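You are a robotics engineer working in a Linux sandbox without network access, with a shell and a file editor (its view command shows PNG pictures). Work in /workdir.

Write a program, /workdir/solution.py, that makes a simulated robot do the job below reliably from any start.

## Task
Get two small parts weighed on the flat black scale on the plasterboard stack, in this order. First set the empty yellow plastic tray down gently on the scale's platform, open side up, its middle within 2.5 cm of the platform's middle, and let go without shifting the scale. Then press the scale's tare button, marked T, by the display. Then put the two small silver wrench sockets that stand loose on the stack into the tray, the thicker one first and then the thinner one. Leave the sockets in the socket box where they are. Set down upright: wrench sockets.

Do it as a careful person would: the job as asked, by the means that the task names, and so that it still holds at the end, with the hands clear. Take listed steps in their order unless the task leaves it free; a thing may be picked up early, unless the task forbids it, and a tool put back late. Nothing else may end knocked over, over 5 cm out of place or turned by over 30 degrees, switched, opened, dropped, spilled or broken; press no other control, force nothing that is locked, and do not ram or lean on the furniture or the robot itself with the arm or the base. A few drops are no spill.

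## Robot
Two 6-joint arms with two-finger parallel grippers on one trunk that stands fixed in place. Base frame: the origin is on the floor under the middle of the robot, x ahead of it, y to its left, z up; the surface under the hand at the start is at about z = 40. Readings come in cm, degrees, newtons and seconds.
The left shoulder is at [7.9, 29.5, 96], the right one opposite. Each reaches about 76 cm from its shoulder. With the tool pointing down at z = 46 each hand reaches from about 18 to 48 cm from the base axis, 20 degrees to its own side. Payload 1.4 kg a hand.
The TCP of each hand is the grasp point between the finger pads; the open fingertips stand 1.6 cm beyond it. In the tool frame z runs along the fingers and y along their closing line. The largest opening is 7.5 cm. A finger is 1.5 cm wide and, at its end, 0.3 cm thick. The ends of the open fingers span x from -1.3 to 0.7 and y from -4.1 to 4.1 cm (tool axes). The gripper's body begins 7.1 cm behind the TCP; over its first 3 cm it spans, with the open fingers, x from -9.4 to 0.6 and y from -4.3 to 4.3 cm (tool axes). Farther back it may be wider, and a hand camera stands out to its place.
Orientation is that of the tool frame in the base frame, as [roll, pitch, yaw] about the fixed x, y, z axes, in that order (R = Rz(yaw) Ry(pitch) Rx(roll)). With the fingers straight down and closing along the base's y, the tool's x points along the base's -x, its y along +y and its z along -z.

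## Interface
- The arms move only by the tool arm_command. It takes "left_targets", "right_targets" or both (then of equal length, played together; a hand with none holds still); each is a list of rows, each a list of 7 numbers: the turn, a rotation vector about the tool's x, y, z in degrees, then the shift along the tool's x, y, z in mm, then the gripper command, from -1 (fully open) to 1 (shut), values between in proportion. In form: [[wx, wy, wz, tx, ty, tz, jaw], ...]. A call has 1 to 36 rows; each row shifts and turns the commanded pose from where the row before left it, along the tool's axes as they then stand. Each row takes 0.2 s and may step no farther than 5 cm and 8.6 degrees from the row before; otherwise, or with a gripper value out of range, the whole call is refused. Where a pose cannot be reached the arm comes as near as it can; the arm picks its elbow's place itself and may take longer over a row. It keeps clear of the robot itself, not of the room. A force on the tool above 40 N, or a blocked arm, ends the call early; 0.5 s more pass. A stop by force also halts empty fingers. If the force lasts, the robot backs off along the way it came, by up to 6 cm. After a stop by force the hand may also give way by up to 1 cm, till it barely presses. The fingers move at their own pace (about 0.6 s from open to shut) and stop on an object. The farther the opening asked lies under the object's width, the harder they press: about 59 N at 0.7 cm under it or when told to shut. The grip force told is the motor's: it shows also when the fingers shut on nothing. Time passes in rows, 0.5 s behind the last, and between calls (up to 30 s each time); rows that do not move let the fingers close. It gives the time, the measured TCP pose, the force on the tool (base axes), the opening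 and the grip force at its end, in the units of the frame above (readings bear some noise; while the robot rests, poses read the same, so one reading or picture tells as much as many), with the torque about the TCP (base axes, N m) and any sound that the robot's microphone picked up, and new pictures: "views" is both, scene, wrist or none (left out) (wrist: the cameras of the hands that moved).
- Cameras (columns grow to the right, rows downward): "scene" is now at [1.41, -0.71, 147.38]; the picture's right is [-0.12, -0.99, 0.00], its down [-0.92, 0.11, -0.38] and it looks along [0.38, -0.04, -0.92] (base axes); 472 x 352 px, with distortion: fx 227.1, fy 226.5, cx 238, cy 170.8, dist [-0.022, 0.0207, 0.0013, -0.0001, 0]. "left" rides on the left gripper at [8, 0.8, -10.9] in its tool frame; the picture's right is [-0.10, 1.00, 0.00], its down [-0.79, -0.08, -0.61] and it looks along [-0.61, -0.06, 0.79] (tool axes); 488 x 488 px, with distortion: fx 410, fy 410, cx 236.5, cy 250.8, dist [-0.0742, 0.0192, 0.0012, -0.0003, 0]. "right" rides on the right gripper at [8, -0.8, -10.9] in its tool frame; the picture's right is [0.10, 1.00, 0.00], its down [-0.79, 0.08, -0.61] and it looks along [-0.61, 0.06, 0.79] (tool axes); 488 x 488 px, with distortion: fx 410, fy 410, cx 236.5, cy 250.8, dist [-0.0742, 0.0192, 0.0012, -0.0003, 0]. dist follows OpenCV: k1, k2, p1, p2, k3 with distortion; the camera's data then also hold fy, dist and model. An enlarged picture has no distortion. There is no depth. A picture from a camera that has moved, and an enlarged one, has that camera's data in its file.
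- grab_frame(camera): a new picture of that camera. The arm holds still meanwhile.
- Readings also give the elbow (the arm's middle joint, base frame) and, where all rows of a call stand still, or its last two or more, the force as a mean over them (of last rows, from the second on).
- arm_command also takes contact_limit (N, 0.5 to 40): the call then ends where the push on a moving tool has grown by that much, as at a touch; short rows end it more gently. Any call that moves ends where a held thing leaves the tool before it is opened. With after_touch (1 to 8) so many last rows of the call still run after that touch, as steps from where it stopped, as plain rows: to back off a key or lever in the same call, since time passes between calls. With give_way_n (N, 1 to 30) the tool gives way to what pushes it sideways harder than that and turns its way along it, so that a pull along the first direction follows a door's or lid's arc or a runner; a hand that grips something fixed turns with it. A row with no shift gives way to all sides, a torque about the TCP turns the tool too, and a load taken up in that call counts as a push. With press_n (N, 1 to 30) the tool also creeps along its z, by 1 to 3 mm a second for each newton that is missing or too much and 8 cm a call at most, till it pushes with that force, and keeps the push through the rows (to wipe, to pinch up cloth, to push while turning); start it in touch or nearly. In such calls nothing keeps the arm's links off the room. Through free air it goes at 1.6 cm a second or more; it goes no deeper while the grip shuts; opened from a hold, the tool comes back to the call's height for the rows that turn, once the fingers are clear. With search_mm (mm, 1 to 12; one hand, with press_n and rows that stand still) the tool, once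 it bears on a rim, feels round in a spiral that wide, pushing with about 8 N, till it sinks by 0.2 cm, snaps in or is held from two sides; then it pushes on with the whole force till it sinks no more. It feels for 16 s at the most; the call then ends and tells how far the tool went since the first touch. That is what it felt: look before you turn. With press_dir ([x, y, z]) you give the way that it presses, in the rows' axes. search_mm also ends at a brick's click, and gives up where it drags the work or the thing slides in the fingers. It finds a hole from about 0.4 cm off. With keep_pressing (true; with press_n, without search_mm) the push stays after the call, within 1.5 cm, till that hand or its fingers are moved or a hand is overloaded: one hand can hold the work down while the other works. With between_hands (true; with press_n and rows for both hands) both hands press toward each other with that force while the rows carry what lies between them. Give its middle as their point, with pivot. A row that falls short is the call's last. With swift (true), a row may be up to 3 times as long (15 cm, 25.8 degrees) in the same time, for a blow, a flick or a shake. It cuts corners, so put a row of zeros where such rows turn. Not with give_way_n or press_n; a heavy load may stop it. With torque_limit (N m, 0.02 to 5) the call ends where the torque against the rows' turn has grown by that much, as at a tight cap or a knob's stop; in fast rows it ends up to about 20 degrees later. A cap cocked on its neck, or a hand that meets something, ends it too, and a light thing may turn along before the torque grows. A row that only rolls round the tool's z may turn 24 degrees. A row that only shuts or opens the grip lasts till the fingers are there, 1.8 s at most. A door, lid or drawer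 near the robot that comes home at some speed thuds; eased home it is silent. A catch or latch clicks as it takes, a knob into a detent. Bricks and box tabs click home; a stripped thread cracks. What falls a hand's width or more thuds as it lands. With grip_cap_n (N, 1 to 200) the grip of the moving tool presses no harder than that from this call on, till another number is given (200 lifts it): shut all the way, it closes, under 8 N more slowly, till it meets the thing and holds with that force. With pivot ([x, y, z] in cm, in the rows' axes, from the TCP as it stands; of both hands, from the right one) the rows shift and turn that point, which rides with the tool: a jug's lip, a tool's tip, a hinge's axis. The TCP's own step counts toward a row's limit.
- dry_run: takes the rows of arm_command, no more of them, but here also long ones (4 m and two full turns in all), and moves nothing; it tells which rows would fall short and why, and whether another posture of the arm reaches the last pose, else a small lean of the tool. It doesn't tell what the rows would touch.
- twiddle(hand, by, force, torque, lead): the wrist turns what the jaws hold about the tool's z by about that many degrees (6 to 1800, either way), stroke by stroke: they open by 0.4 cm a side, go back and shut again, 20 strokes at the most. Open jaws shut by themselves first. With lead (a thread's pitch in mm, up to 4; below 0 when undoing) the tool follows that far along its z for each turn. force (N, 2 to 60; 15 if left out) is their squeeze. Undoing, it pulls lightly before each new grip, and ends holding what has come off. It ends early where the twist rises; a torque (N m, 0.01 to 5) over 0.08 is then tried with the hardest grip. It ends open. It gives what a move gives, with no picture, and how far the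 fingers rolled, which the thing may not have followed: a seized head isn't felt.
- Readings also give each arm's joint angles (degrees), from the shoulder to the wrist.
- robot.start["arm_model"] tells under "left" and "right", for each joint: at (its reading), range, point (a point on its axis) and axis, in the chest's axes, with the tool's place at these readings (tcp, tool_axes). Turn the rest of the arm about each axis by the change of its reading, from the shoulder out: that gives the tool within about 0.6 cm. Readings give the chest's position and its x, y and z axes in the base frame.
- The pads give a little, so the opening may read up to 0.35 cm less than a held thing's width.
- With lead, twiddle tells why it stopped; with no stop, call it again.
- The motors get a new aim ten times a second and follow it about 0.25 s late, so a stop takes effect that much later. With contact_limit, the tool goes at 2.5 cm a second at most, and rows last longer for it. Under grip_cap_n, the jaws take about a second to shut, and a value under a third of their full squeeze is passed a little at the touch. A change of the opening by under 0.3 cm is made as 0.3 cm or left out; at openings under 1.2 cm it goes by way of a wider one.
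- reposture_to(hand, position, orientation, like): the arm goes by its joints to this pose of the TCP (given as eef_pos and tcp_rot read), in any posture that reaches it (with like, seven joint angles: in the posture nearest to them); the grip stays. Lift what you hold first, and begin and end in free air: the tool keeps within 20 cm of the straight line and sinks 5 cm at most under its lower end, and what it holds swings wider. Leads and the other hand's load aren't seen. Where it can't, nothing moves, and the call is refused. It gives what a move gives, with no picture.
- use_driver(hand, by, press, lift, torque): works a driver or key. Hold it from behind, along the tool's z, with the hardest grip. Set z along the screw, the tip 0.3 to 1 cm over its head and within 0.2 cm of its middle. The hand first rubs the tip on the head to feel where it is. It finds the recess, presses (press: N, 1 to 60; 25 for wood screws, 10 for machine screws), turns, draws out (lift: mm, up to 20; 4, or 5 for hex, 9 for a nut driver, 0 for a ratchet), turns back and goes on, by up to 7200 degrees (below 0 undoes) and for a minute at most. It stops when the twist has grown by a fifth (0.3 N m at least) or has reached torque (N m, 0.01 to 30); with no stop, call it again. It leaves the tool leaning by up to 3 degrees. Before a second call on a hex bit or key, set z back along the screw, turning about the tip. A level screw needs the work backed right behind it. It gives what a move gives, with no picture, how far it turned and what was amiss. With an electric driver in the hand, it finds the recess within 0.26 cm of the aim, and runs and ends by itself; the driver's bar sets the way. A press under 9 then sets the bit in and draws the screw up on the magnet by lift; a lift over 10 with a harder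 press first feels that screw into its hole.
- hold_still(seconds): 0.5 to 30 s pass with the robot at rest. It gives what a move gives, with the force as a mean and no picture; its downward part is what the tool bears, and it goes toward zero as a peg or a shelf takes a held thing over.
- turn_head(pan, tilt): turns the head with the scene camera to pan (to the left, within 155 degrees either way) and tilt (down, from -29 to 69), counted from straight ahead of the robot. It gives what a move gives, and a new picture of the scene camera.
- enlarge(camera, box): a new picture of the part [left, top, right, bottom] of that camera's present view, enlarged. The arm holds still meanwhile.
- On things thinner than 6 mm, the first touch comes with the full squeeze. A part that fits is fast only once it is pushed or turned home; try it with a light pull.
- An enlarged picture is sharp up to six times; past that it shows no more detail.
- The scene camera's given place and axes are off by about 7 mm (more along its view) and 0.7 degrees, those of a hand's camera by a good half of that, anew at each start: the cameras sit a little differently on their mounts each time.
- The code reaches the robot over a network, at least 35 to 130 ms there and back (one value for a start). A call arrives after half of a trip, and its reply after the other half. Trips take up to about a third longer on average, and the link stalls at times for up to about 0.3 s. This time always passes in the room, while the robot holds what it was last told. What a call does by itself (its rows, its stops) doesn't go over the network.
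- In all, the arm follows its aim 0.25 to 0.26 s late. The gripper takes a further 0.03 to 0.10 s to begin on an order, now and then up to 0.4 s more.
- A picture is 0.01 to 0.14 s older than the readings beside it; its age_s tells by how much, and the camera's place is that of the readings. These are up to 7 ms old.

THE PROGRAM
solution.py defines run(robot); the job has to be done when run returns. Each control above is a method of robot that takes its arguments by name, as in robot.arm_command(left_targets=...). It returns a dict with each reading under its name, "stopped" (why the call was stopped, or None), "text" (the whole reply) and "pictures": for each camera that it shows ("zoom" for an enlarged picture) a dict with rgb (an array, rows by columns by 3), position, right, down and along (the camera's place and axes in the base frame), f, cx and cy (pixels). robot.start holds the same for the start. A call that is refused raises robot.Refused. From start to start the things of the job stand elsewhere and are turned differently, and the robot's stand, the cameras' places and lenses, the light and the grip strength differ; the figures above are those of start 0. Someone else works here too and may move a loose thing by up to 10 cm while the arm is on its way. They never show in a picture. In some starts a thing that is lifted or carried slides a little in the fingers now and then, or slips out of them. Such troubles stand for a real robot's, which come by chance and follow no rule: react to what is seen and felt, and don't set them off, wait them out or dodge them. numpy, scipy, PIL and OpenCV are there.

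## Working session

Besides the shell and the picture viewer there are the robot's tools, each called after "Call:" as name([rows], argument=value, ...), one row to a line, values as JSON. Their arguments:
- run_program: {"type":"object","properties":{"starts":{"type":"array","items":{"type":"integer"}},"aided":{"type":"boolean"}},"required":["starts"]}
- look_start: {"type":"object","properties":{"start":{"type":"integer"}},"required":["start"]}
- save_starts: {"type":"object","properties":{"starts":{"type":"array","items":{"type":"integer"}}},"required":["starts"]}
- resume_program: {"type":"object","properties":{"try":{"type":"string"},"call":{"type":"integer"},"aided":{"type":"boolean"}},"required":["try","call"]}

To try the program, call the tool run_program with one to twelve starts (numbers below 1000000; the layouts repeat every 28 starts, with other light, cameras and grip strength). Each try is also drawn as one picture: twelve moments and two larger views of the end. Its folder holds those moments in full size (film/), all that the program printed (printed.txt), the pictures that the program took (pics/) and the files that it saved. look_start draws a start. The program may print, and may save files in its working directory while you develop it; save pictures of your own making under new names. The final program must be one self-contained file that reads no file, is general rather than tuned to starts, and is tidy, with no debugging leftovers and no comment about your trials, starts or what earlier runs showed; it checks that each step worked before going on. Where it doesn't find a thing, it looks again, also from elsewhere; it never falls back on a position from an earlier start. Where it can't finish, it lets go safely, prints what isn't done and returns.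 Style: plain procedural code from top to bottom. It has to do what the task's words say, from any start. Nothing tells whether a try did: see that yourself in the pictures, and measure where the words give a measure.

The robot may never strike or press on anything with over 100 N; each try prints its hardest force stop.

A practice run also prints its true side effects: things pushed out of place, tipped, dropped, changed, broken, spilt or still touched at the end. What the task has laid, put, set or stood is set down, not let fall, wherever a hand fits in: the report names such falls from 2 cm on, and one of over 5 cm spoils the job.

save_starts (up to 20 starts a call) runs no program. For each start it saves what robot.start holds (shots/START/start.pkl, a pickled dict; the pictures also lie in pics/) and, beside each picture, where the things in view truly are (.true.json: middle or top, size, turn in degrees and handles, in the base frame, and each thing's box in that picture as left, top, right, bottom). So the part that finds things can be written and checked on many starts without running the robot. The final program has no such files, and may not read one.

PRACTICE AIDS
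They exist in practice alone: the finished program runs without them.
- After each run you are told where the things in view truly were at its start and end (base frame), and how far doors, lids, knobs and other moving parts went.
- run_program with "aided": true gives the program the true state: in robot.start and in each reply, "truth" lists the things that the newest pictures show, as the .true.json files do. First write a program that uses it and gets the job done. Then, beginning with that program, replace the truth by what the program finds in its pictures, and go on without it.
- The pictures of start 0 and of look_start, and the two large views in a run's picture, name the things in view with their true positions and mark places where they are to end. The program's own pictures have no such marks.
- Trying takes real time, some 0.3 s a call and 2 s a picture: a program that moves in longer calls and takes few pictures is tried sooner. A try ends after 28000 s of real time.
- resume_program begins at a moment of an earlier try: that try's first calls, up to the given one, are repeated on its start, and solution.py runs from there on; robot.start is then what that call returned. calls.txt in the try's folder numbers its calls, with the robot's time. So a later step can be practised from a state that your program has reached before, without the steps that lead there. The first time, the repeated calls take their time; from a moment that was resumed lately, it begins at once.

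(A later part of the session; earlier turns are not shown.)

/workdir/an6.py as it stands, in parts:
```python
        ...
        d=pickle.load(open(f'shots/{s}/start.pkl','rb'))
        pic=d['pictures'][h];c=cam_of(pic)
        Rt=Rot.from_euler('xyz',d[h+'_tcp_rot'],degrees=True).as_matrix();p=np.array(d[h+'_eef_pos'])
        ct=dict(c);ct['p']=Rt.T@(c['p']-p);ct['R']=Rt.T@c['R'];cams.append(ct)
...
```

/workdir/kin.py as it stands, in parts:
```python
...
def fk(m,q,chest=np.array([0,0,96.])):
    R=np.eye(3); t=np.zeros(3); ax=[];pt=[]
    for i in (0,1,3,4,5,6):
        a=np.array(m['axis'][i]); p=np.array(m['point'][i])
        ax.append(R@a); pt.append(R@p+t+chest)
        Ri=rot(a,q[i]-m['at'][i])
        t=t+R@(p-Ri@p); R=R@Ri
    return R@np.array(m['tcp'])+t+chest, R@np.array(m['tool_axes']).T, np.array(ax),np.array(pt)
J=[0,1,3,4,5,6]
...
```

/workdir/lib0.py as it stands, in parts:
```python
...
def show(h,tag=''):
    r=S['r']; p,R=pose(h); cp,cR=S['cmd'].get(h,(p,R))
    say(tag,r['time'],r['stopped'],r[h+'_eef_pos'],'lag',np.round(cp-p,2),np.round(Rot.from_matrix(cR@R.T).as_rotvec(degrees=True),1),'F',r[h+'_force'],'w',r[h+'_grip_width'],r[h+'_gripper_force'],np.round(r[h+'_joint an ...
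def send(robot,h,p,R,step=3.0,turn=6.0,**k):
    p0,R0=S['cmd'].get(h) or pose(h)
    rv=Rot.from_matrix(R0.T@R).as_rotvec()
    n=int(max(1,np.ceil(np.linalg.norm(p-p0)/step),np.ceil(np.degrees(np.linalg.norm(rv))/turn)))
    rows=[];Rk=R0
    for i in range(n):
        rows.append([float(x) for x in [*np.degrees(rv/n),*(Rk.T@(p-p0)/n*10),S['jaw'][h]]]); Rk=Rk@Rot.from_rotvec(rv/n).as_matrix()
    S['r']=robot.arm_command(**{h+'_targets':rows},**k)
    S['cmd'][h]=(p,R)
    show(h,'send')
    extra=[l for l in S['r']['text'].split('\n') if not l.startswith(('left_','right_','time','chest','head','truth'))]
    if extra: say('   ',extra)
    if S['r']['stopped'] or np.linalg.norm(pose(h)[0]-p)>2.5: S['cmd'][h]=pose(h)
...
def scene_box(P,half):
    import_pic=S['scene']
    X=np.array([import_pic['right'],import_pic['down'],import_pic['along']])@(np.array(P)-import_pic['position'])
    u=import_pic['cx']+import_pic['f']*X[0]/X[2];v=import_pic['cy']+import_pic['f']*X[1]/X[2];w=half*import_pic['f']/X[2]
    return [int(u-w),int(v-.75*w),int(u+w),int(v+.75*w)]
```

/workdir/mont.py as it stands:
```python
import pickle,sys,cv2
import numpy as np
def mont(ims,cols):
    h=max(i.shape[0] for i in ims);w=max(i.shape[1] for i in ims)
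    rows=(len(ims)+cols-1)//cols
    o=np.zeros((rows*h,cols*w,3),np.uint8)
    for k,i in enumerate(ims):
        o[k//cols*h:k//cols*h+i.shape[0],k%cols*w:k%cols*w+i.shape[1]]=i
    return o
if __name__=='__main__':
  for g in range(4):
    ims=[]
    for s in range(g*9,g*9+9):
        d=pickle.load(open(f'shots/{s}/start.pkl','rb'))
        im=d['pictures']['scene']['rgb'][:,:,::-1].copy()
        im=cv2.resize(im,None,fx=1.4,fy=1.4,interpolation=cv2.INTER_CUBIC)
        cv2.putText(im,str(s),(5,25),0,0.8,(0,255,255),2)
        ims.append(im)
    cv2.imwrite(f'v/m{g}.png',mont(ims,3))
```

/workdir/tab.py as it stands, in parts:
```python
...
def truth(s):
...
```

View /workdir/v/a.png

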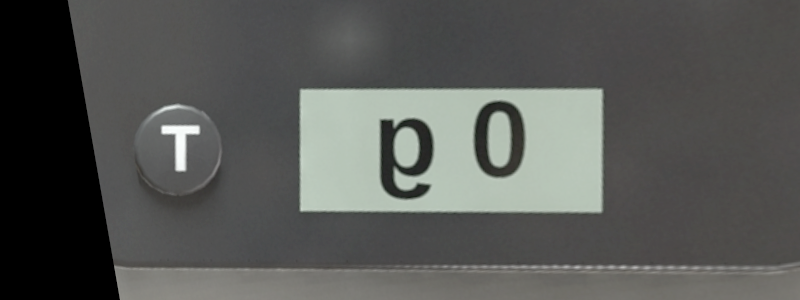

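```bash
cd /workdir; mkdir -p src; cat > src/a_base.py <<'E'
"""Set the yellow tray on the scale, press tare, then stand the two loose sockets in the tray.

Lengths are in cm and angles in degrees. A "place" is a pair (position, rotation matrix) in the
base frame. The head camera finds the things; a hand's own camera guides the last centimetres,
because the arm's readings are only roughly true. Things are measured by fitting the outlines of
simple shapes to the pictures.
"""
import itertools

import cv2
import numpy as np
from scipy.spatial.transform import Rotation

UP = np.array([0.0, 0.0, 1.0])
BOARD = 40.0                            # height of the stack's top
SIDE = {"left": 1, "right": -1}

TRAY_HALF = np.array([7.0, 10.0])       # the tray's frame: middle of its underside, y lengthwise
TRAY_HEIGHT = 4.5
TRAY_FLOOR = 0.3
PLATFORM = BOARD + 1.8                  # the scale's frame: middle of its platform, y to the display
DISPLAY = np.array([0.0, 10.4, 0.0])
DISPLAY_HALF = np.array([3.0, 1.2])
BUTTON = np.array([-5.4, 10.4, 0.3])
SOCKET_HEIGHT = 2.6
SOCKET_WIDTHS = (2.6, 2.3)

FULL_OPENING = 7.5
FINGERTIP = np.array([0.6, 0.0, 1.65])  # in the tool frame: the corner that is lowest when the tool leans
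# The outline of a finger as its camera sees it: (x, distance from the pad's face, z) in the tool frame.
FINGER = np.array([[0.6, 1.1, -1.9], [0.6, 0.7, -0.9], [0.6, 0.55, 0.0], [0.6, 0.27, 1.62],
                   [0.6, 0.0, 1.68], [-0.55, 0.0, 1.62], [-1.2, 0.0, 1.25], [-1.95, 0.0, 0.25]])


class Stuck(Exception):
    """A step that could not be done."""


# ---------------------------------------------------------------- geometry

def turn(vector):
    return cv2.Rodrigues(np.radians(np.asarray(vector, float)))[0]


def turn_vector(rotation):
    return Rotation.from_matrix(rotation).as_rotvec(degrees=True)


def yaw(angle):
    return turn([0, 0, angle])


def heading_of(vector):
    return np.degrees(np.arctan2(vector[1], vector[0]))


def tool_axes(heading, lean, sideways=0.0):
    """Fingers down, leaning toward the heading and to its left; the camera trails behind."""
    return yaw(heading) @ turn([sideways, 0, 0]) @ turn([0, -lean, 0]) @ np.diag([-1.0, 1.0, -1.0])


def outward(place, points):
    return np.asarray(points, float) @ place[1].T + place[0]


def inward(place, points):
    return (np.asarray(points, float) - place[0]) @ place[1]


def tilt_of(place):
    return np.degrees(np.arccos(np.clip(place[1][2, 2], -1, 1)))


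def grid(*axes):
    return np.stack(np.meshgrid(*axes, indexing="ij"), -1).reshape(-1, len(axes))


def span(reach, step):
    return np.arange(-reach, reach + step / 2, step)


def slab(half, radius, z, middle=(0.0, 0.0)):
    """Points round a level rectangle with rounded corners."""
    angles = np.radians(np.linspace(0, 90, 9))
    inner = np.asarray(half, float) - radius
    arc = inner + radius * np.c_[np.cos(angles), np.sin(angles)]
    steps = np.linspace(0, 1, 6, endpoint=False)
    quarter = np.r_[arc, np.c_[np.full(6, half[0]), steps * inner[1]], np.c_[steps * inner[0], np.full(6, half[1])]]
    points = np.concatenate([quarter * signs for signs in itertools.product((1, -1), repeat=2)])
    return np.c_[points + middle[:2], np.full(len(points), z)]


def disc(width, z):
    return slab((width / 2, width / 2), width / 2, z)


# A shape is a list of convex parts: (points, 1 if the part is brighter than what is round it, else -1).
TRAY_SHAPE = [(np.r_[slab(TRAY_HALF, 1.0, TRAY_HEIGHT), slab(TRAY_HALF - 0.1, 1.0, 0.5),
                     slab(TRAY_HALF - 0.5, 0.8, 0.0)], 1)]
PANEL_SHAPE = [(slab(DISPLAY_HALF, 0.0, 0.0, DISPLAY), 1),
               (slab((0.38, 0.09), 0.0, BUTTON[2], BUTTON + [0, -0.38, 0]), 1),
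               (slab((0.1, 0.46), 0.0, BUTTON[2], BUTTON), 1)]
SCALE_SHAPE = PANEL_SHAPE + [(np.r_[slab((8.5, 11.0), 1.8, -0.1, (0, 1.8)), slab((8.4, 10.9), 1.8, -1.6, (0, 1.8))], -1)]


def mouth_shape(width):
    """The rim of an upright socket, in a frame at the middle of its top."""
    return [(np.r_[disc(width, -0.12), disc(width - 0.2, 0.0)], 1)]


# ---------------------------------------------------------------- arms

def read_place(bot, hand):
    readings = bot["readings"]
    return (np.array(readings[hand + "_eef_pos"], float),
            Rotation.from_euler("xyz", readings[hand + "_tcp_rot"], degrees=True).as_matrix())


def hand_place(bot, hand):
    """The tool's place, with the twist that its camera has found between reading and truth."""
    position, rotation = read_place(bot, hand)
    return position, rotation @ bot["twist"][hand]


def opening_of(bot, hand):
    return bot["readings"][hand + "_grip_width"]


def play(bot, hand, rows, **options):
    """Run rows of six numbers with the present opening; tell whether they ran to their end."""
    jaw = 1 - 2 * bot["opening"][hand] / FULL_OPENING
    rows = [[float(value) for value in row] + [jaw] for row in rows]
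    for first in range(0, len(rows), 36):
        bot["readings"] = bot["robot"].arm_command(**{hand + "_targets": rows[first:first + 36]}, **options)
        if bot["readings"]["stopped"]:
            bot["aim"][hand] = read_place(bot, hand)
            return False
    return True


def steer(bot, hand, aim, speed, **options):
    """Lead the commanded pose to an aim along a straight line, easing in and out; speed is cm a row."""
    position, rotation = bot["aim"][hand]
    shift, spin = aim[0] - position, turn_vector(rotation.T @ aim[1])
    count = int(np.ceil(max(np.linalg.norm(shift) / speed, np.linalg.norm(spin) / min(2.5 * speed, 5.0), 1)))
    rows = []
    for share in np.diff(1 - np.cos(np.linspace(0, np.pi, count + 1))) / 2:
        rows.append(np.r_[share * spin, 10 * share * rotation.T @ shift])
        rotation = rotation @ turn(share * spin)
    bot["aim"][hand] = aim
    finished = play(bot, hand, rows, **options)
    if np.linalg.norm(aim[0] - read_place(bot, hand)[0]) > 2.0:
        bot["aim"][hand] = read_place(bot, hand)
    return finished


def move(bot, hand, position, rotation, speed=2.5, **options):
    return steer(bot, hand, (np.asarray(position, float), rotation @ bot["twist"][hand].T), speed, **options)


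def nudge(bot, hand, shift, rotation=None, speed=0.8, **options):
    """Shift the hand from where it is, keeping the lead that its soft joints need."""
    position, aimed = bot["aim"][hand]
    if rotation is not None:
        aimed = rotation @ bot["twist"][hand].T
    return steer(bot, hand, (position + shift, aimed), speed, **options)


def grip(bot, hand, opening, stages=1, **options):
    for width in np.linspace(min(opening_of(bot, hand), FULL_OPENING), opening, stages + 1)[1:]:
        bot["opening"][hand] = float(np.clip(width, 0, FULL_OPENING))
        play(bot, hand, np.zeros((2, 6)), **options)
    return opening_of(bot, hand)


def press_down(bot, hand, force, rows=5):
    """Let the hand creep straight down until it bears on something with about that force."""
    direction = bot["aim"][hand][1].T @ -UP
    play(bot, hand, np.zeros((rows, 6)), press_n=force, press_dir=[float(value) for value in direction])
    bot["aim"][hand] = read_place(bot, hand)


def park(bot, hand):
    """Rise clear of everything and wait at the side, out of the head camera's way."""
    position, rotation = hand_place(bot, hand)
    if position[2] < BOARD + 16:
        nudge(bot, hand, -rotation[:, 2] * (BOARD + 17 - position[2]) / -rotation[2, 2], speed=2.0)
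    move(bot, hand, [30, 45 * SIDE[hand], BOARD + 32], tool_axes(0, 0), speed=3.0)


def shoulder(bot, hand):
    return np.array(bot["model"][hand]["point"][0]) + bot["chest"]


def reachable(bot, hand, position, rotation):
    """Whether the arm's model takes this pose with some play left in every joint."""
    model = bot["model"][hand]
    joints = [index for index, axis in enumerate(model["axis"]) if any(axis)]
    axes, points, start, limits = (np.array(model[key], float)[joints] for key in ("axis", "point", "at", "range"))
    margin = np.array([5, 1.5, 10, 5, 5, 8])
    angles = start.copy()
    for _ in range(25):
        frame, spins, pivots = (bot["chest"], np.eye(3)), [], []
        for axis, point, change in zip(axes, points, angles - start):
            spins.append(frame[1] @ axis)
            pivots.append(outward(frame, point))
            turned = frame[1] @ turn(axis * change)
            frame = (pivots[-1] - turned @ point, turned)
        tcp = outward(frame, model["tcp"])
        twist = cv2.Rodrigues(rotation @ np.array(model["tool_axes"]) @ frame[1].T)[0].ravel()
        miss = np.r_[position - tcp, 15 * twist]
        if np.linalg.norm(miss) < 0.1:
            return True
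        slopes = np.r_[np.cross(spins, tcp - np.array(pivots)).T, 15 * np.transpose(spins)]
        step = np.degrees(slopes.T @ np.linalg.solve(slopes @ slopes.T + 0.3 * np.eye(6), miss))
        angles = np.clip(angles + step * min(1, 25 / np.abs(step).max()), limits[:, 0] + margin, limits[:, 1] - margin)
    return False


# ---------------------------------------------------------------- pictures

def view_of(picture):
    """A picture without distortion, with its camera's place and lens."""
    lens = np.array([[picture["f"], 0, picture["cx"]], [0, picture.get("fy", picture["f"]), picture["cy"]], [0, 0, 1.0]])
    rgb = np.ascontiguousarray(picture["rgb"])
    if "dist" in picture:
        rgb = cv2.undistort(rgb, lens, np.array(picture["dist"], float))
    rotation = Rotation.from_matrix(np.transpose([picture["right"], picture["down"], picture["along"]])).as_matrix()
    return {"rgb": rgb.astype(np.float32), "lens": lens, "place": (np.array(picture["position"], float), rotation)}


def project(view, points):
    seen = inward(view["place"], points)
    return seen[..., :2] / np.maximum(seen[..., 2:], 0.1) * np.diag(view["lens"])[:2] + view["lens"][:2, 2]


def sample(image, pixels):
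    flat = pixels.reshape(-1, 2).astype(np.float32)
    padded = np.resize(flat, (len(flat) // 1000 + 1, 1000, 2))
    values = cv2.remap(image, padded, None, cv2.INTER_LINEAR, borderMode=cv2.BORDER_REPLICATE)
    return values.reshape(-1, *image.shape[2:])[:len(flat)].reshape(pixels.shape[:-1] + image.shape[2:])


def box_round(view, points):
    """The box of the picture's own proportions that holds these points, for an enlargement."""
    size = np.array(view["rgb"].shape[1::-1])
    pixels = project(view, points)
    half = size / 2 * np.clip((np.ptp(pixels, axis=0) / size).max(), 1 / 6, 1)
    middle = np.clip((pixels.min(0) + pixels.max(0)) / 2, half, size - half)
    return [int(value) for value in np.r_[middle - half, middle + half]]


def head_view(bot, middle, half):
    """An enlarged picture from the head of the square round a point."""
    box = box_round(bot["scene"], middle + np.c_[grid([-1, 1], [-1, 1]) * half, np.zeros(4)])
    return view_of(bot["robot"].enlarge(camera="scene", box=box)["pictures"]["zoom"])


def camera_place(bot, hand):
    tool = hand_place(bot, hand)
    position, rotation = bot["mount"][hand]
    return outward(tool, position), tool[1] @ rotation


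def hand_view(bot, hand, points=None):
    """A picture from a hand, enlarged round the points if any are given, with the fingers masked."""
    if points is None:
        view = view_of(bot["robot"].grab_frame(camera=hand)["pictures"][hand])
    else:
        box = box_round(dict(bot["hand_views"][hand], place=camera_place(bot, hand)), points)
        view = view_of(bot["robot"].enlarge(camera=hand, box=box)["pictures"]["zoom"])
    view["place"] = camera_place(bot, hand)
    view["hidden"] = np.zeros(view["rgb"].shape[:2], np.uint8)
    bulk = np.r_[FINGER, [[0.6, 2.9, -5.5], [0.6, 0.0, -5.5], [-8.0, 0.0, -7.0], [-8.0, 2.9, -7.0]]]
    for side in (1, -1):
        corners = (bulk + [0, opening_of(bot, hand) / 2, 0]) * [1, side, 1]
        pixels = project(view, outward(hand_place(bot, hand), corners)).astype(np.int32)
        cv2.fillConvexPoly(view["hidden"], cv2.convexHull(pixels), 1)
    view["hidden"] = cv2.dilate(view["hidden"], np.ones((13, 13), np.uint8))
    return view


def top_view(view, image, middle, half, step):
    """The image as seen from straight above at the middle's height, and the point under each pixel."""
    xs, ys = span(half[0], step), span(half[1], step)
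    points = (middle + grid(xs, ys, [0.0])).reshape(len(xs), len(ys), 3)
    return sample(image, project(view, points)), points


def blur(image, width):
    return cv2.GaussianBlur(image, (0, 0), width)


def lightness(view):
    return blur(np.log(view["rgb"].mean(2) + 12), 0.8)


def yellowness(view):
    """From 0 on the board to 1 on the tray."""
    red, green, blue = cv2.split(blur(view["rgb"], 0.8))
    return np.clip(((np.minimum(red, green) - blue) / (red + green + blue + 20) - 0.08) / 0.14, 0, 1)


def glitter(view, gap):
    """From 0 on plain surfaces to 1 where sharp edges crowd, as on a socket's polished mouth."""
    light = lightness(view)
    slope = np.hypot(cv2.Sobel(light, -1, 1, 0), cv2.Sobel(light, -1, 0, 1)) / 8
    level = max(0.025, 4 * float(np.median(slope)))
    brush = cv2.getStructuringElement(cv2.MORPH_ELLIPSE, (int(gap) | 1, int(gap) | 1))
    return blur(cv2.morphologyEx(np.clip(slope / level - 0.5, 0, 1), cv2.MORPH_CLOSE, brush), 0.8)


def outline(view, shape, place, spacing=4.0):
    """Visible points on the outlines of a shape's parts: in its frame, as pixels, and the way to the darker side."""
    found = []
    for corners, sign in shape:
        corners = corners[inward(view["place"], outward(place, corners))[:, 2] > 2]
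        if len(corners) < 3:
            continue
        pixels = project(view, outward(place, corners))
        ring = cv2.convexHull(pixels.astype(np.float32), returnPoints=False)[:, 0]
        edges = pixels[np.roll(ring, -1)] - pixels[ring]
        lengths = np.linalg.norm(edges, axis=1) + 1e-9
        marks = np.arange(0, lengths.sum(), max(spacing, lengths.sum() / 1500))
        index = np.searchsorted(np.cumsum(lengths), marks, side="right")
        share = ((np.cumsum(lengths)[index] - marks) / lengths[index])[:, None]
        points = share * corners[ring[index]] + (1 - share) * corners[np.roll(ring, -1)[index]]
        found.append(np.c_[points, sign * edges[index, ::-1] * [1, -1] / lengths[index, None]])
    found = np.concatenate(found) if found else np.zeros((0, 5))
    pixels = project(view, outward(place, found[:, :3]))
    keep = ((pixels > 6) & (pixels < np.array(view["rgb"].shape[1::-1]) - 7)).all(1)
    if "hidden" in view:
        keep &= sample(view["hidden"], pixels) == 0
    return found[keep, :3], pixels[keep], found[keep, 3:]


def contrasts(view, image, shape, place, shifts, width, most):
    """For each shift of the shape, how well its outline parts bright from dark, from -1 to 1."""
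    points, _, normals = outline(view, shape, place)
    if len(points) < 10:
        return np.zeros(len(shifts))
    every = len(points) // 80 + 1
    pixels = project(view, outward(place, points[::every]) + shifts[:, None])
    across = width * normals[::every]
    return np.clip((sample(image, pixels - across) - sample(image, pixels + across)) / most, -1, 1).mean(1)


def seek(view, image, shape, place, shifts, width, most):
    return place[0] + shifts[contrasts(view, image, shape, place, shifts, width, most).argmax()], place[1]


def fit(view, image, shape, place, spread, reaches, least):
    """Move a shape until its outline lies on the image's edges.

    The spread tells how far it may shift along and turn about each base axis. The edges are
    sought within the given reaches (pixels), one after the other, and must be as steep as least.
    Returns the new place and the share of the visible outline that lies on an edge.
    """
    def moved(change):
        return place[0] + change[:3] * spread[:3], turn(change[3:] * spread[3:]) @ place[1]

    spread, change, support = np.array(spread, float), np.zeros(6), 0.0
    for reach in reaches:
        points, pixels, normals = outline(view, shape, moved(change))
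        if len(points) < 12:
            return moved(change), 0.0
        steps = span(reach, 0.5)
        slopes = -2 * np.gradient(sample(image, pixels[:, None] + steps[:, None] * normals[:, None]), axis=1)
        slopes = cv2.blur(slopes, (3, 1))
        edges = pixels + steps[(slopes * (1 - 0.4 * (steps / reach) ** 2)).argmax(1), None] * normals
        steep = slopes.max(1) > least

        def misses(trial):
            return ((project(view, outward(moved(trial), points)) - edges) * normals).sum(1)

        for _ in range(4):
            miss = misses(change)
            gains = np.transpose([(misses(change + 1e-3 * unit) - miss) / 1e-3 for unit in np.eye(6)])
            weights = steep / (1 + (miss / (0.3 * reach)) ** 2) / 9
            change = change - np.linalg.solve(gains.T * weights @ gains + np.eye(6), gains.T @ (weights * miss) + change)
        support = float(np.mean(steep & (np.abs(misses(change)) < 2.0)))
    return moved(change), support


def calibrate_mount(bot, hand, views):
    """Find where a hand's camera truly sits from the open fingers, which stay put in its pictures."""
    lights = [lightness(view) for view in views]
    line = np.concatenate([np.linspace(a, b, 6, endpoint=False) for a, b in zip(FINGER, FINGER[1:])])
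    view = dict(views[0], place=bot["mount"][hand])
    shift, worst = np.zeros(3), 0.0
    for reach, step in ((1.2, 0.1), (0.12, 0.02)):
        shifts = shift + grid(*[span(reach, step)] * 3)
        scores = []
        for side in (1, -1):
            points = (line + [0, FULL_OPENING / 2, 0]) * [1, side, 1]
            along = np.gradient(project(view, points), axis=0)
            across = 1.5 * side * along[:, ::-1] * [-1, 1] / np.linalg.norm(along, axis=1, keepdims=True)
            pixels = project(view, points - shifts[:, None])
            steps = [np.tanh((sample(light, pixels + across) - sample(light, pixels - across)) / 0.6) for light in lights]
            scores.append(np.max(np.mean(steps, axis=2), axis=0))
        best = np.argmax(scores[0] + scores[1] - 0.01 * (shifts ** 2).sum(1))
        shift, worst = shifts[best], min(scores[0][best], scores[1][best])
    return shift, worst
E
cat > t_mount.py <<'E'
import pickle,sys,time
exec(open('src/a_base.py').read())
for s in range(0,40,2):
    d=pickle.load(open(f'shots/{s}/start.pkl','rb'))
    bot={'readings':d,'mount':{}}
    o=[]
    for h in SIDE:
        v=view_of(d['pictures'][h]);t=read_place(bot,h)
        bot['mount'][h]=(inward(t,v['place'][0]),t[1].T@v['place'][1])
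        t0=time.time();sh,w=calibrate_mount(bot,h,[v]);o+=[h,sh.round(2),round(float(w),2)]
    print(s,*o,round(time.time()-t0,2))
E
python3 t_mount.py
```

```text
0 left [0.14 0.6  0.18] 0.63 right [ 0.86  0.92 -1.12] 0.23 0.08
2 left [0.12 0.18 0.4 ] 0.71 right [-0.04 -0.16  0.28] 0.38 0.08
4 left [ 0.54 -0.2  -0.36] 0.01 right [ 0.28 -0.1   0.14] 0.44 0.07
6 left [ 0.16  0.12 -0.1 ] 0.19 right [ 0.44  0.06 -0.6 ] 0.67 0.07
8 left [ 0.46 -0.04  0.44] 0.24 right [-0.98  0.12  0.88] 0.56 0.07
10 left [-0.06 -0.06  0.92] 0.05 right [0.28 0.58 0.74] 0.57 0.07
12 left [ 0.12  0.1  -0.38] 0.2 right [-0.14  0.08  0.64] 0.66 0.07
14 left [-0.58 -0.2   0.52] 0.43 right [-0.16 -0.16  0.88] 0.66 0.07
16 left [ 0.26 -0.04  0.16] 0.73 right [ 0.34  0.14 -0.1 ] 0.59 0.07
18 left [-0.46 -0.4   1.06] 0.18 right [ 0.04 -0.06 -0.28] 0.87 0.07
20 left [-0.74 -0.2   0.82] 0.03 right [0.16 0.02 0.9 ] 0.63 0.07
22 left [ 0.38  0.3  -0.46] 0.76 right [0.7  0.22 0.42] 0.2 0.07
24 left [0.22 0.2  0.5 ] 0.1 right [-0.2   0.46  0.64] 0.48 0.07
26 left [ 0.04 -0.1  -0.02] 0.22 right [ 0.04 -0.1   0.14] 0.33 0.07
28 left [ 0.56  0.22 -0.02] 0.45 right [-0.36 -0.5   0.46] 0.68 0.07
30 left [-0.12 -0.4   0.42] 0.31 right [-0.18 -0.14 -0.08] 0.67 0.07
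32 left [ 0.5   0.32 -0.22] 0.29 right [0.14 0.1  0.28] 0.43 0.07
34 left [0.08 0.02 0.2 ] 0.17 right [-0.06 -0.08 -0.14] 0.69 0.07
36 left [-0.12  0.    0.24] 0.15 right [-0.62  0.2   0.68] 0.65 0.07
38 left [-0.54 -0.16  0.14] 0.17 right [-0.36  0.54  0.88] 0.74 0.07
```

```bash
cd /workdir; cat > src/b_find.py <<'E'


# ---------------------------------------------------------------- finding things from the head

def blobs(mask, points, smallest):
    """Middle, long side, short side and heading of the long side of each patch in a top view."""
    count, labels = cv2.connectedComponents(mask.astype(np.uint8))
    found = []
    for label in np.nonzero(np.bincount(labels.ravel(), minlength=count)[1:] >= smallest)[0] + 1:
        middle, sides, angle = cv2.minAreaRect(points[labels == label][:, :2].astype(np.float32))
        found.append((np.array(middle), max(sides), min(sides), angle + 90 * (sides[1] > sides[0])))
    return found


def without_tray(view):
    hidden = cv2.dilate((yellowness(view) > 0.5).astype(np.uint8), np.ones((5, 5), np.uint8))
    return dict(view, hidden=np.maximum(hidden, view.get("hidden", hidden)))


def spot_scale(view, middle, half):
    """The scale's place, from its pale display and white T on the black top, or None."""
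    light = lightness(view)
    view = without_tray(view)
    top, points = top_view(view, np.where(view["hidden"] > 0, np.percentile(light, 2), light).astype(np.float32),
                           np.r_[middle[:2], PLATFORM], half, 0.15)
    pale = cv2.morphologyEx(top, cv2.MORPH_TOPHAT, np.ones((23, 23), np.uint8)) > 0.55
    best, best_score = None, 0.35
    for centre, length, width, angle in blobs(pale, points, 200):
        if abs(length - 2 * DISPLAY_HALF[0]) > 1.0 or not 1.4 < width < 3.2:
            continue
        for rotation in (yaw(angle), yaw(angle + 180)):
            place = np.r_[centre, PLATFORM] - rotation @ DISPLAY, rotation
            letter = sample(top, (outward(place, BUTTON + grid(span(0.4, 0.2), span(0.4, 0.2), [0])) - points[0, 0])[:, 1::-1] / 0.15)
            place, support = fit(view, light, SCALE_SHAPE, place, [1, 1, 0.01, 0.01, 0.01, 5], (6, 4, 3), 0.04)
            if np.ptp(letter) > 0.3 and support > best_score:
                best, best_score = place, support
    return best


def spot_tray(view, middle, half):
    """The place of the largest yellow patch that has the tray's size, or None."""
    yellow = yellowness(view)
    top, points = top_view(view, yellow, np.r_[middle[:2], BOARD + TRAY_HEIGHT], half, 0.3)
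    best, best_score = None, 0.5
    for centre, length, width, angle in blobs(top > 0.5, points, 1200):
        if not (16 < length < 26 and 11 < width < 20):
            continue
        place = np.r_[centre, BOARD + 0.5], yaw(angle % 180 - 90)
        place, support = fit(view, yellow, TRAY_SHAPE, place, [3, 3, 1, 1, 1, 10], (20, 12, 6, 3), 0.08)
        if support > best_score:
            best, best_score = place, support
    return best


def face(bot, pan, tilt):
    if bot.get("head") != (pan, tilt):
        bot["readings"] = bot["robot"].turn_head(pan=pan, tilt=tilt)
        bot["scene"] = view_of(bot["readings"]["pictures"]["scene"])
        bot["head"] = pan, tilt


def search(bot, spot, name):
    """Find the scale or the tray in a wide picture and measure it in a close one."""
    for pan, tilt, middle in ((0, 66, [48, 0]), (-30, 62, [48, -35]), (30, 62, [48, 35]), (0, 56, [65, 0])):
        face(bot, pan, tilt)
        middle, half = np.r_[middle, BOARD], np.array([28, 52])
        place = spot(head_view(bot, middle, half * [1, 0.9]), middle, half)
        if place is not None:
            place = spot(head_view(bot, place[0], 15), place[0], (18, 18))
        if place is not None:
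            return place
    raise Stuck("the %s was not found" % name)


def follow_tray(view, guess, firm):
    """The tray's place near a guess, or None. A firm guess has the right height and tilt."""
    yellow = yellowness(view)
    place = seek(view, yellow, TRAY_SHAPE, guess, grid(span(4, 0.4), span(4, 0.4), [0]), 6, 0.7)
    spread = [3, 3, 0.01, 0.01, 0.01, 8] if firm else [3, 3, 1.5, 4, 4, 8]
    place, support = fit(view, yellow, TRAY_SHAPE, place, spread, (20, 12, 6, 4, 3), 0.08)
    return place if support > 0.5 else None


def measure_mouth(view, guess, width, reach):
    """Fit a socket's mouth of that width near a guess of its middle; its size tells how far off it is."""
    size = width * view["lens"][0, 0] / inward(view["place"], guess)[2]
    image = glitter(view, size / 4)
    shape, place = mouth_shape(width), (guess, np.eye(3))
    if reach:
        place = seek(view, image, shape, place, grid(span(reach, 0.15), span(reach, 0.15), span(0.6, 0.6)), size / 12, 0.7)
    reaches = np.maximum(size * np.array([0.2, 0.12, 0.06, 0.04]), 3)
    far = np.linalg.norm(guess - view["place"][0]) / 4
    place, support = fit(view, image, shape, place, [far, far, far, 1.5, 1.5, 0.01], reaches, 0.08)
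    return place[0], support


def spot_sockets(view, middle, half, height):
    """Middle of the mouth and width of each socket that stands upright in a head view, its mouth at that height."""
    nominal = np.mean(SOCKET_WIDTHS)
    middle = np.r_[middle[:2], height]
    size = nominal * view["lens"][0, 0] / inward(view["place"], middle)[2]
    top, points = top_view(view, glitter(view, size / 4), middle, half, 0.1)
    light, _ = top_view(view, lightness(view), middle, half, 0.1)
    radius = np.linalg.norm(grid(span(2, 0.1), span(2, 0.1)), axis=1).reshape(41, 41)

    def mean_over(image, inner, outer):
        ring = ((radius >= inner) & (radius <= outer)).astype(np.float32)
        return cv2.filter2D(image, -1, ring / ring.sum())

    score = mean_over(top, 0.6, 1.1) - mean_over(top, 1.6, 2.0)
    hollow = mean_over(light, 1.0, 2.0) - mean_over(light, 0.0, 0.6)
    peaks = (score == cv2.dilate(score, np.ones((21, 21), np.uint8))) & (score > 0.45) & (hollow > 0.1)
    found = []
    for guess in points[peaks]:
        centre, support = measure_mouth(view, guess, nominal, 0)
        eye = view["place"][0]
        stretch = (eye[2] - height) / (eye[2] - centre[2])
        centre = eye + stretch * (centre - eye)
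        if support > 0.6 and 1.9 < nominal * stretch < 3.3 and all(np.linalg.norm(centre - other[0]) > 1.5 for other in found):
            found.append((centre, nominal * stretch))
    return found
E
cat > t_find.py <<'E'
import pickle,sys,time
exec(open('src/a_base.py').read()+open('src/b_find.py').read())
for s in (0,2,3):
    L=pickle.load(open(f'runs/004_start{s}/log.pkl','rb'))
    v=view_of(L[1]['pic'])
    t=time.time();p=spot_scale(v,np.array([48,5,40]),(18,18));print(s,p[0].round(2),heading_of(p[1][:,0]),time.time()-t)
for s in (0,6):
    L=pickle.load(open(f'runs/005_start{s}/log.pkl','rb'))
    v=view_of(L[1]['pic'])
    t=time.time();print(spot_sockets(v,np.array([42,22,40]),(16,20),42.6),time.time()-t)
    for l in L:
        if l['tag'].startswith('sock'):
            v=view_of(l['pic'])
            tcp=np.array(l['read']['left_eef_pos'])
            so=min([x for x in L[0]['truth'] if x['name']=='wrench socket'],key=lambda x:np.linalg.norm(np.cross(np.array(x['centre'])-tcp,Rotation.from_euler('xyz',l['read']['left_tcp_rot'],degrees=True).as_matrix()[:,2])))
            g=np.array(so['centre'])+[0,0,1.3]
            c,su=measure_mouth(v,g,so['size'][0],2.5);print(l['tag'],g,(c-g).round(2),round(su,2))
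        if l['tag'].startswith('tray'):
            v=view_of(l['pic']);tr=[x for x in L[0]['truth'] if x['name']=='tees tray' and 'centre' in x][0]
            g=np.r_[tr['centre'][:2],40],yaw(2)
            p=follow_tray(v,g,False);print(l['tag'],None if p is None else ((p[0]-g[0]).round(2),turn_vector(p[1]@g[1].T).round(1)))
import json
for n in ('025','027'):
    pic=json.load(open(f'runs/003_start0/pics/{n}_zoom.json'));pic['rgb']=cv2.imread(f'runs/003_start0/pics/{n}_zoom.png')[:,:,::-1]
    v=view_of(pic);p=spot_tray(v,np.array([48,-10,40]),(28,40));print(p[0].round(2),turn_vector(p[1]).round(1))
p=spot_scale(v,np.array([48,0,40]),(28,52));print(p[0].round(2),turn_vector(p[1]).round(1))
E
python3 t_find.py
```

```text
0 [48.75  3.15 41.8 ] 2.1848302911396518 0.03307700157165527
2 [44.    2.24 41.8 ] 1.6337761972546307 0.019019603729248047Traceback (most recent call last):
  File "/workdir/t_find.py", line 6, in <module>
    t=time.time();p=spot_scale(v,np.array([48,5,40]),(18,18));print(s,p[0].round(2),heading_of(p[1][:,0]),time.time()-t)
                                                                      ~^^^
TypeError: 'NoneType' object is not subscriptable
```

```bash
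cd /workdir; cat > dbg.py <<'E'
# appended in development only: overlays of every fit
import os
OVER=[]
_fit=fit
def fit(view,image,shape,place,spread,reaches,least):
    p,s=_fit(view,image,shape,place,spread,reaches,least)
    im=np.clip((view['rgb'][:,:,::-1]/255.)**.7*255,0,255).astype(np.uint8).copy()
    for pl,col in ((place,(255,200,0)),(p,(0,0,255))):
        for q in outline(view,shape,pl,6.0)[1]: cv2.circle(im,tuple(np.int32(np.round(q))),1,col,-1)
    cv2.putText(im,'%d s=%.2f'%(len(OVER),s),(3,18),0,0.6,(0,255,0),2)
    OVER.append(im)
    return p,s
E
sed -i 's/open(.src\/b_find.py.).read())/open("src\/b_find.py").read()+open("dbg.py").read())/; s/print(s,p\[0\].round(2),heading_of(p\[1\]\[:,0\]),time.time()-t)/print(s,p and p[0].round(2))/' t_find.py; cat >> t_find.py <<'E'
from mont import mont
cv2.imwrite('v/a.png',mont([cv2.resize(i,None,fx=.5,fy=.5,interpolation=cv2.INTER_AREA) for i in OVER],8))
E
python3 t_find.py
```

```text
0 [48.75  3.15 41.8 ]
2 [44.    2.24 41.8 ]
3 None
[(array([32.54273153, 24.38078103, 42.6       ]), np.float64(2.3932736616974735)), (array([44.15236291, 21.20798244, 42.6       ]), np.float64(2.692840938495523))] 0.06299614906311035
sock14 [44.6 21.2 42.6] [-1.23 -0.95  1.16] 0.94
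sock8 [44.6 21.2 42.6] [-1.05 -0.85  0.79] 0.92
sock8z [44.6 21.2 42.6] [-0.47 -1.04  0.33] 0.87
sock4 [44.6 21.2 42.6] [-0.91 -0.89  0.58] 0.93
sock14 [33.1 24.5 42.6] [-1.39 -0.85  0.96] 0.84
sock8 [33.1 24.5 42.6] [-1.45 -0.7   0.77] 0.88
sock8z [33.1 24.5 42.6] [-0.98 -0.84  0.4 ] 0.76
sock4 [33.1 24.5 42.6] [-1.26 -0.81  0.55] 0.87
tray16 (array([-1.71, -0.47, -1.32]), array([-2.1,  0.9,  4.1]))
tray10 (array([-1.52, -0.48, -1.2 ]), array([-2.4,  1.4,  4.2]))
tray5 (array([-1.17, -0.41, -1.3 ]), array([-2.3,  0.4,  4.3]))
[(array([36.97371763, 16.61281679, 42.6       ]), np.float64(2.487343172990771)), (array([45.20429285, 24.93741322, 42.6       ]), np.float64(2.213001460064348)), (array([47.35757945, 17.98623926, 42.6       ]), np.float64(2.833553799496411)), (array([55.95295114,  8.5139951 , 42.6       ]), np.float64(2.609779113798214))] 0.09434342384338379
sock14 [47.  19.  42.6] [-0.97 -0.5   1.31] 0.94
sock8 [47.  19.  42.6] [-0.79 -0.38  0.84] 0.92
sock8z [47.  19.  42.6] [-1.26 -0.29  1.2 ] 0.48
sock4 [47.  19.  42.6] [-0.62 -0.44  0.48] 0.86
sock14 [36.4 17.5 42.6] [-1.07 -0.61  0.9 ] 0.93
sock8 [36.4 17.5 42.6] [-1.03 -0.42  0.74] 0.88
sock8z [36.4 17.5 42.6] [-0.65 -0.61  0.43] 0.59
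sock4 [36.4 17.5 42.6] [-0.78 -0.36  0.53] 0.86
tray16 (array([ 1.23, -0.66, -0.12]), array([-0.2, -0.6, -1.8]))
tray10 (array([ 1.2 , -0.52, -0.26]), array([-0.2, -1.3, -1.8]))
tray5 (array([ 0.87, -0.4 , -0.05]), array([ 0.7, -0.6, -1.1]))
[ 51.14 -28.37  40.77] [ 0.  -0.2  2.2]
[ 51.52 -28.46  40.19] [0.1 0.  1.8]
[48.94  3.27 41.8 ] [-0.   0.   2.2]
```

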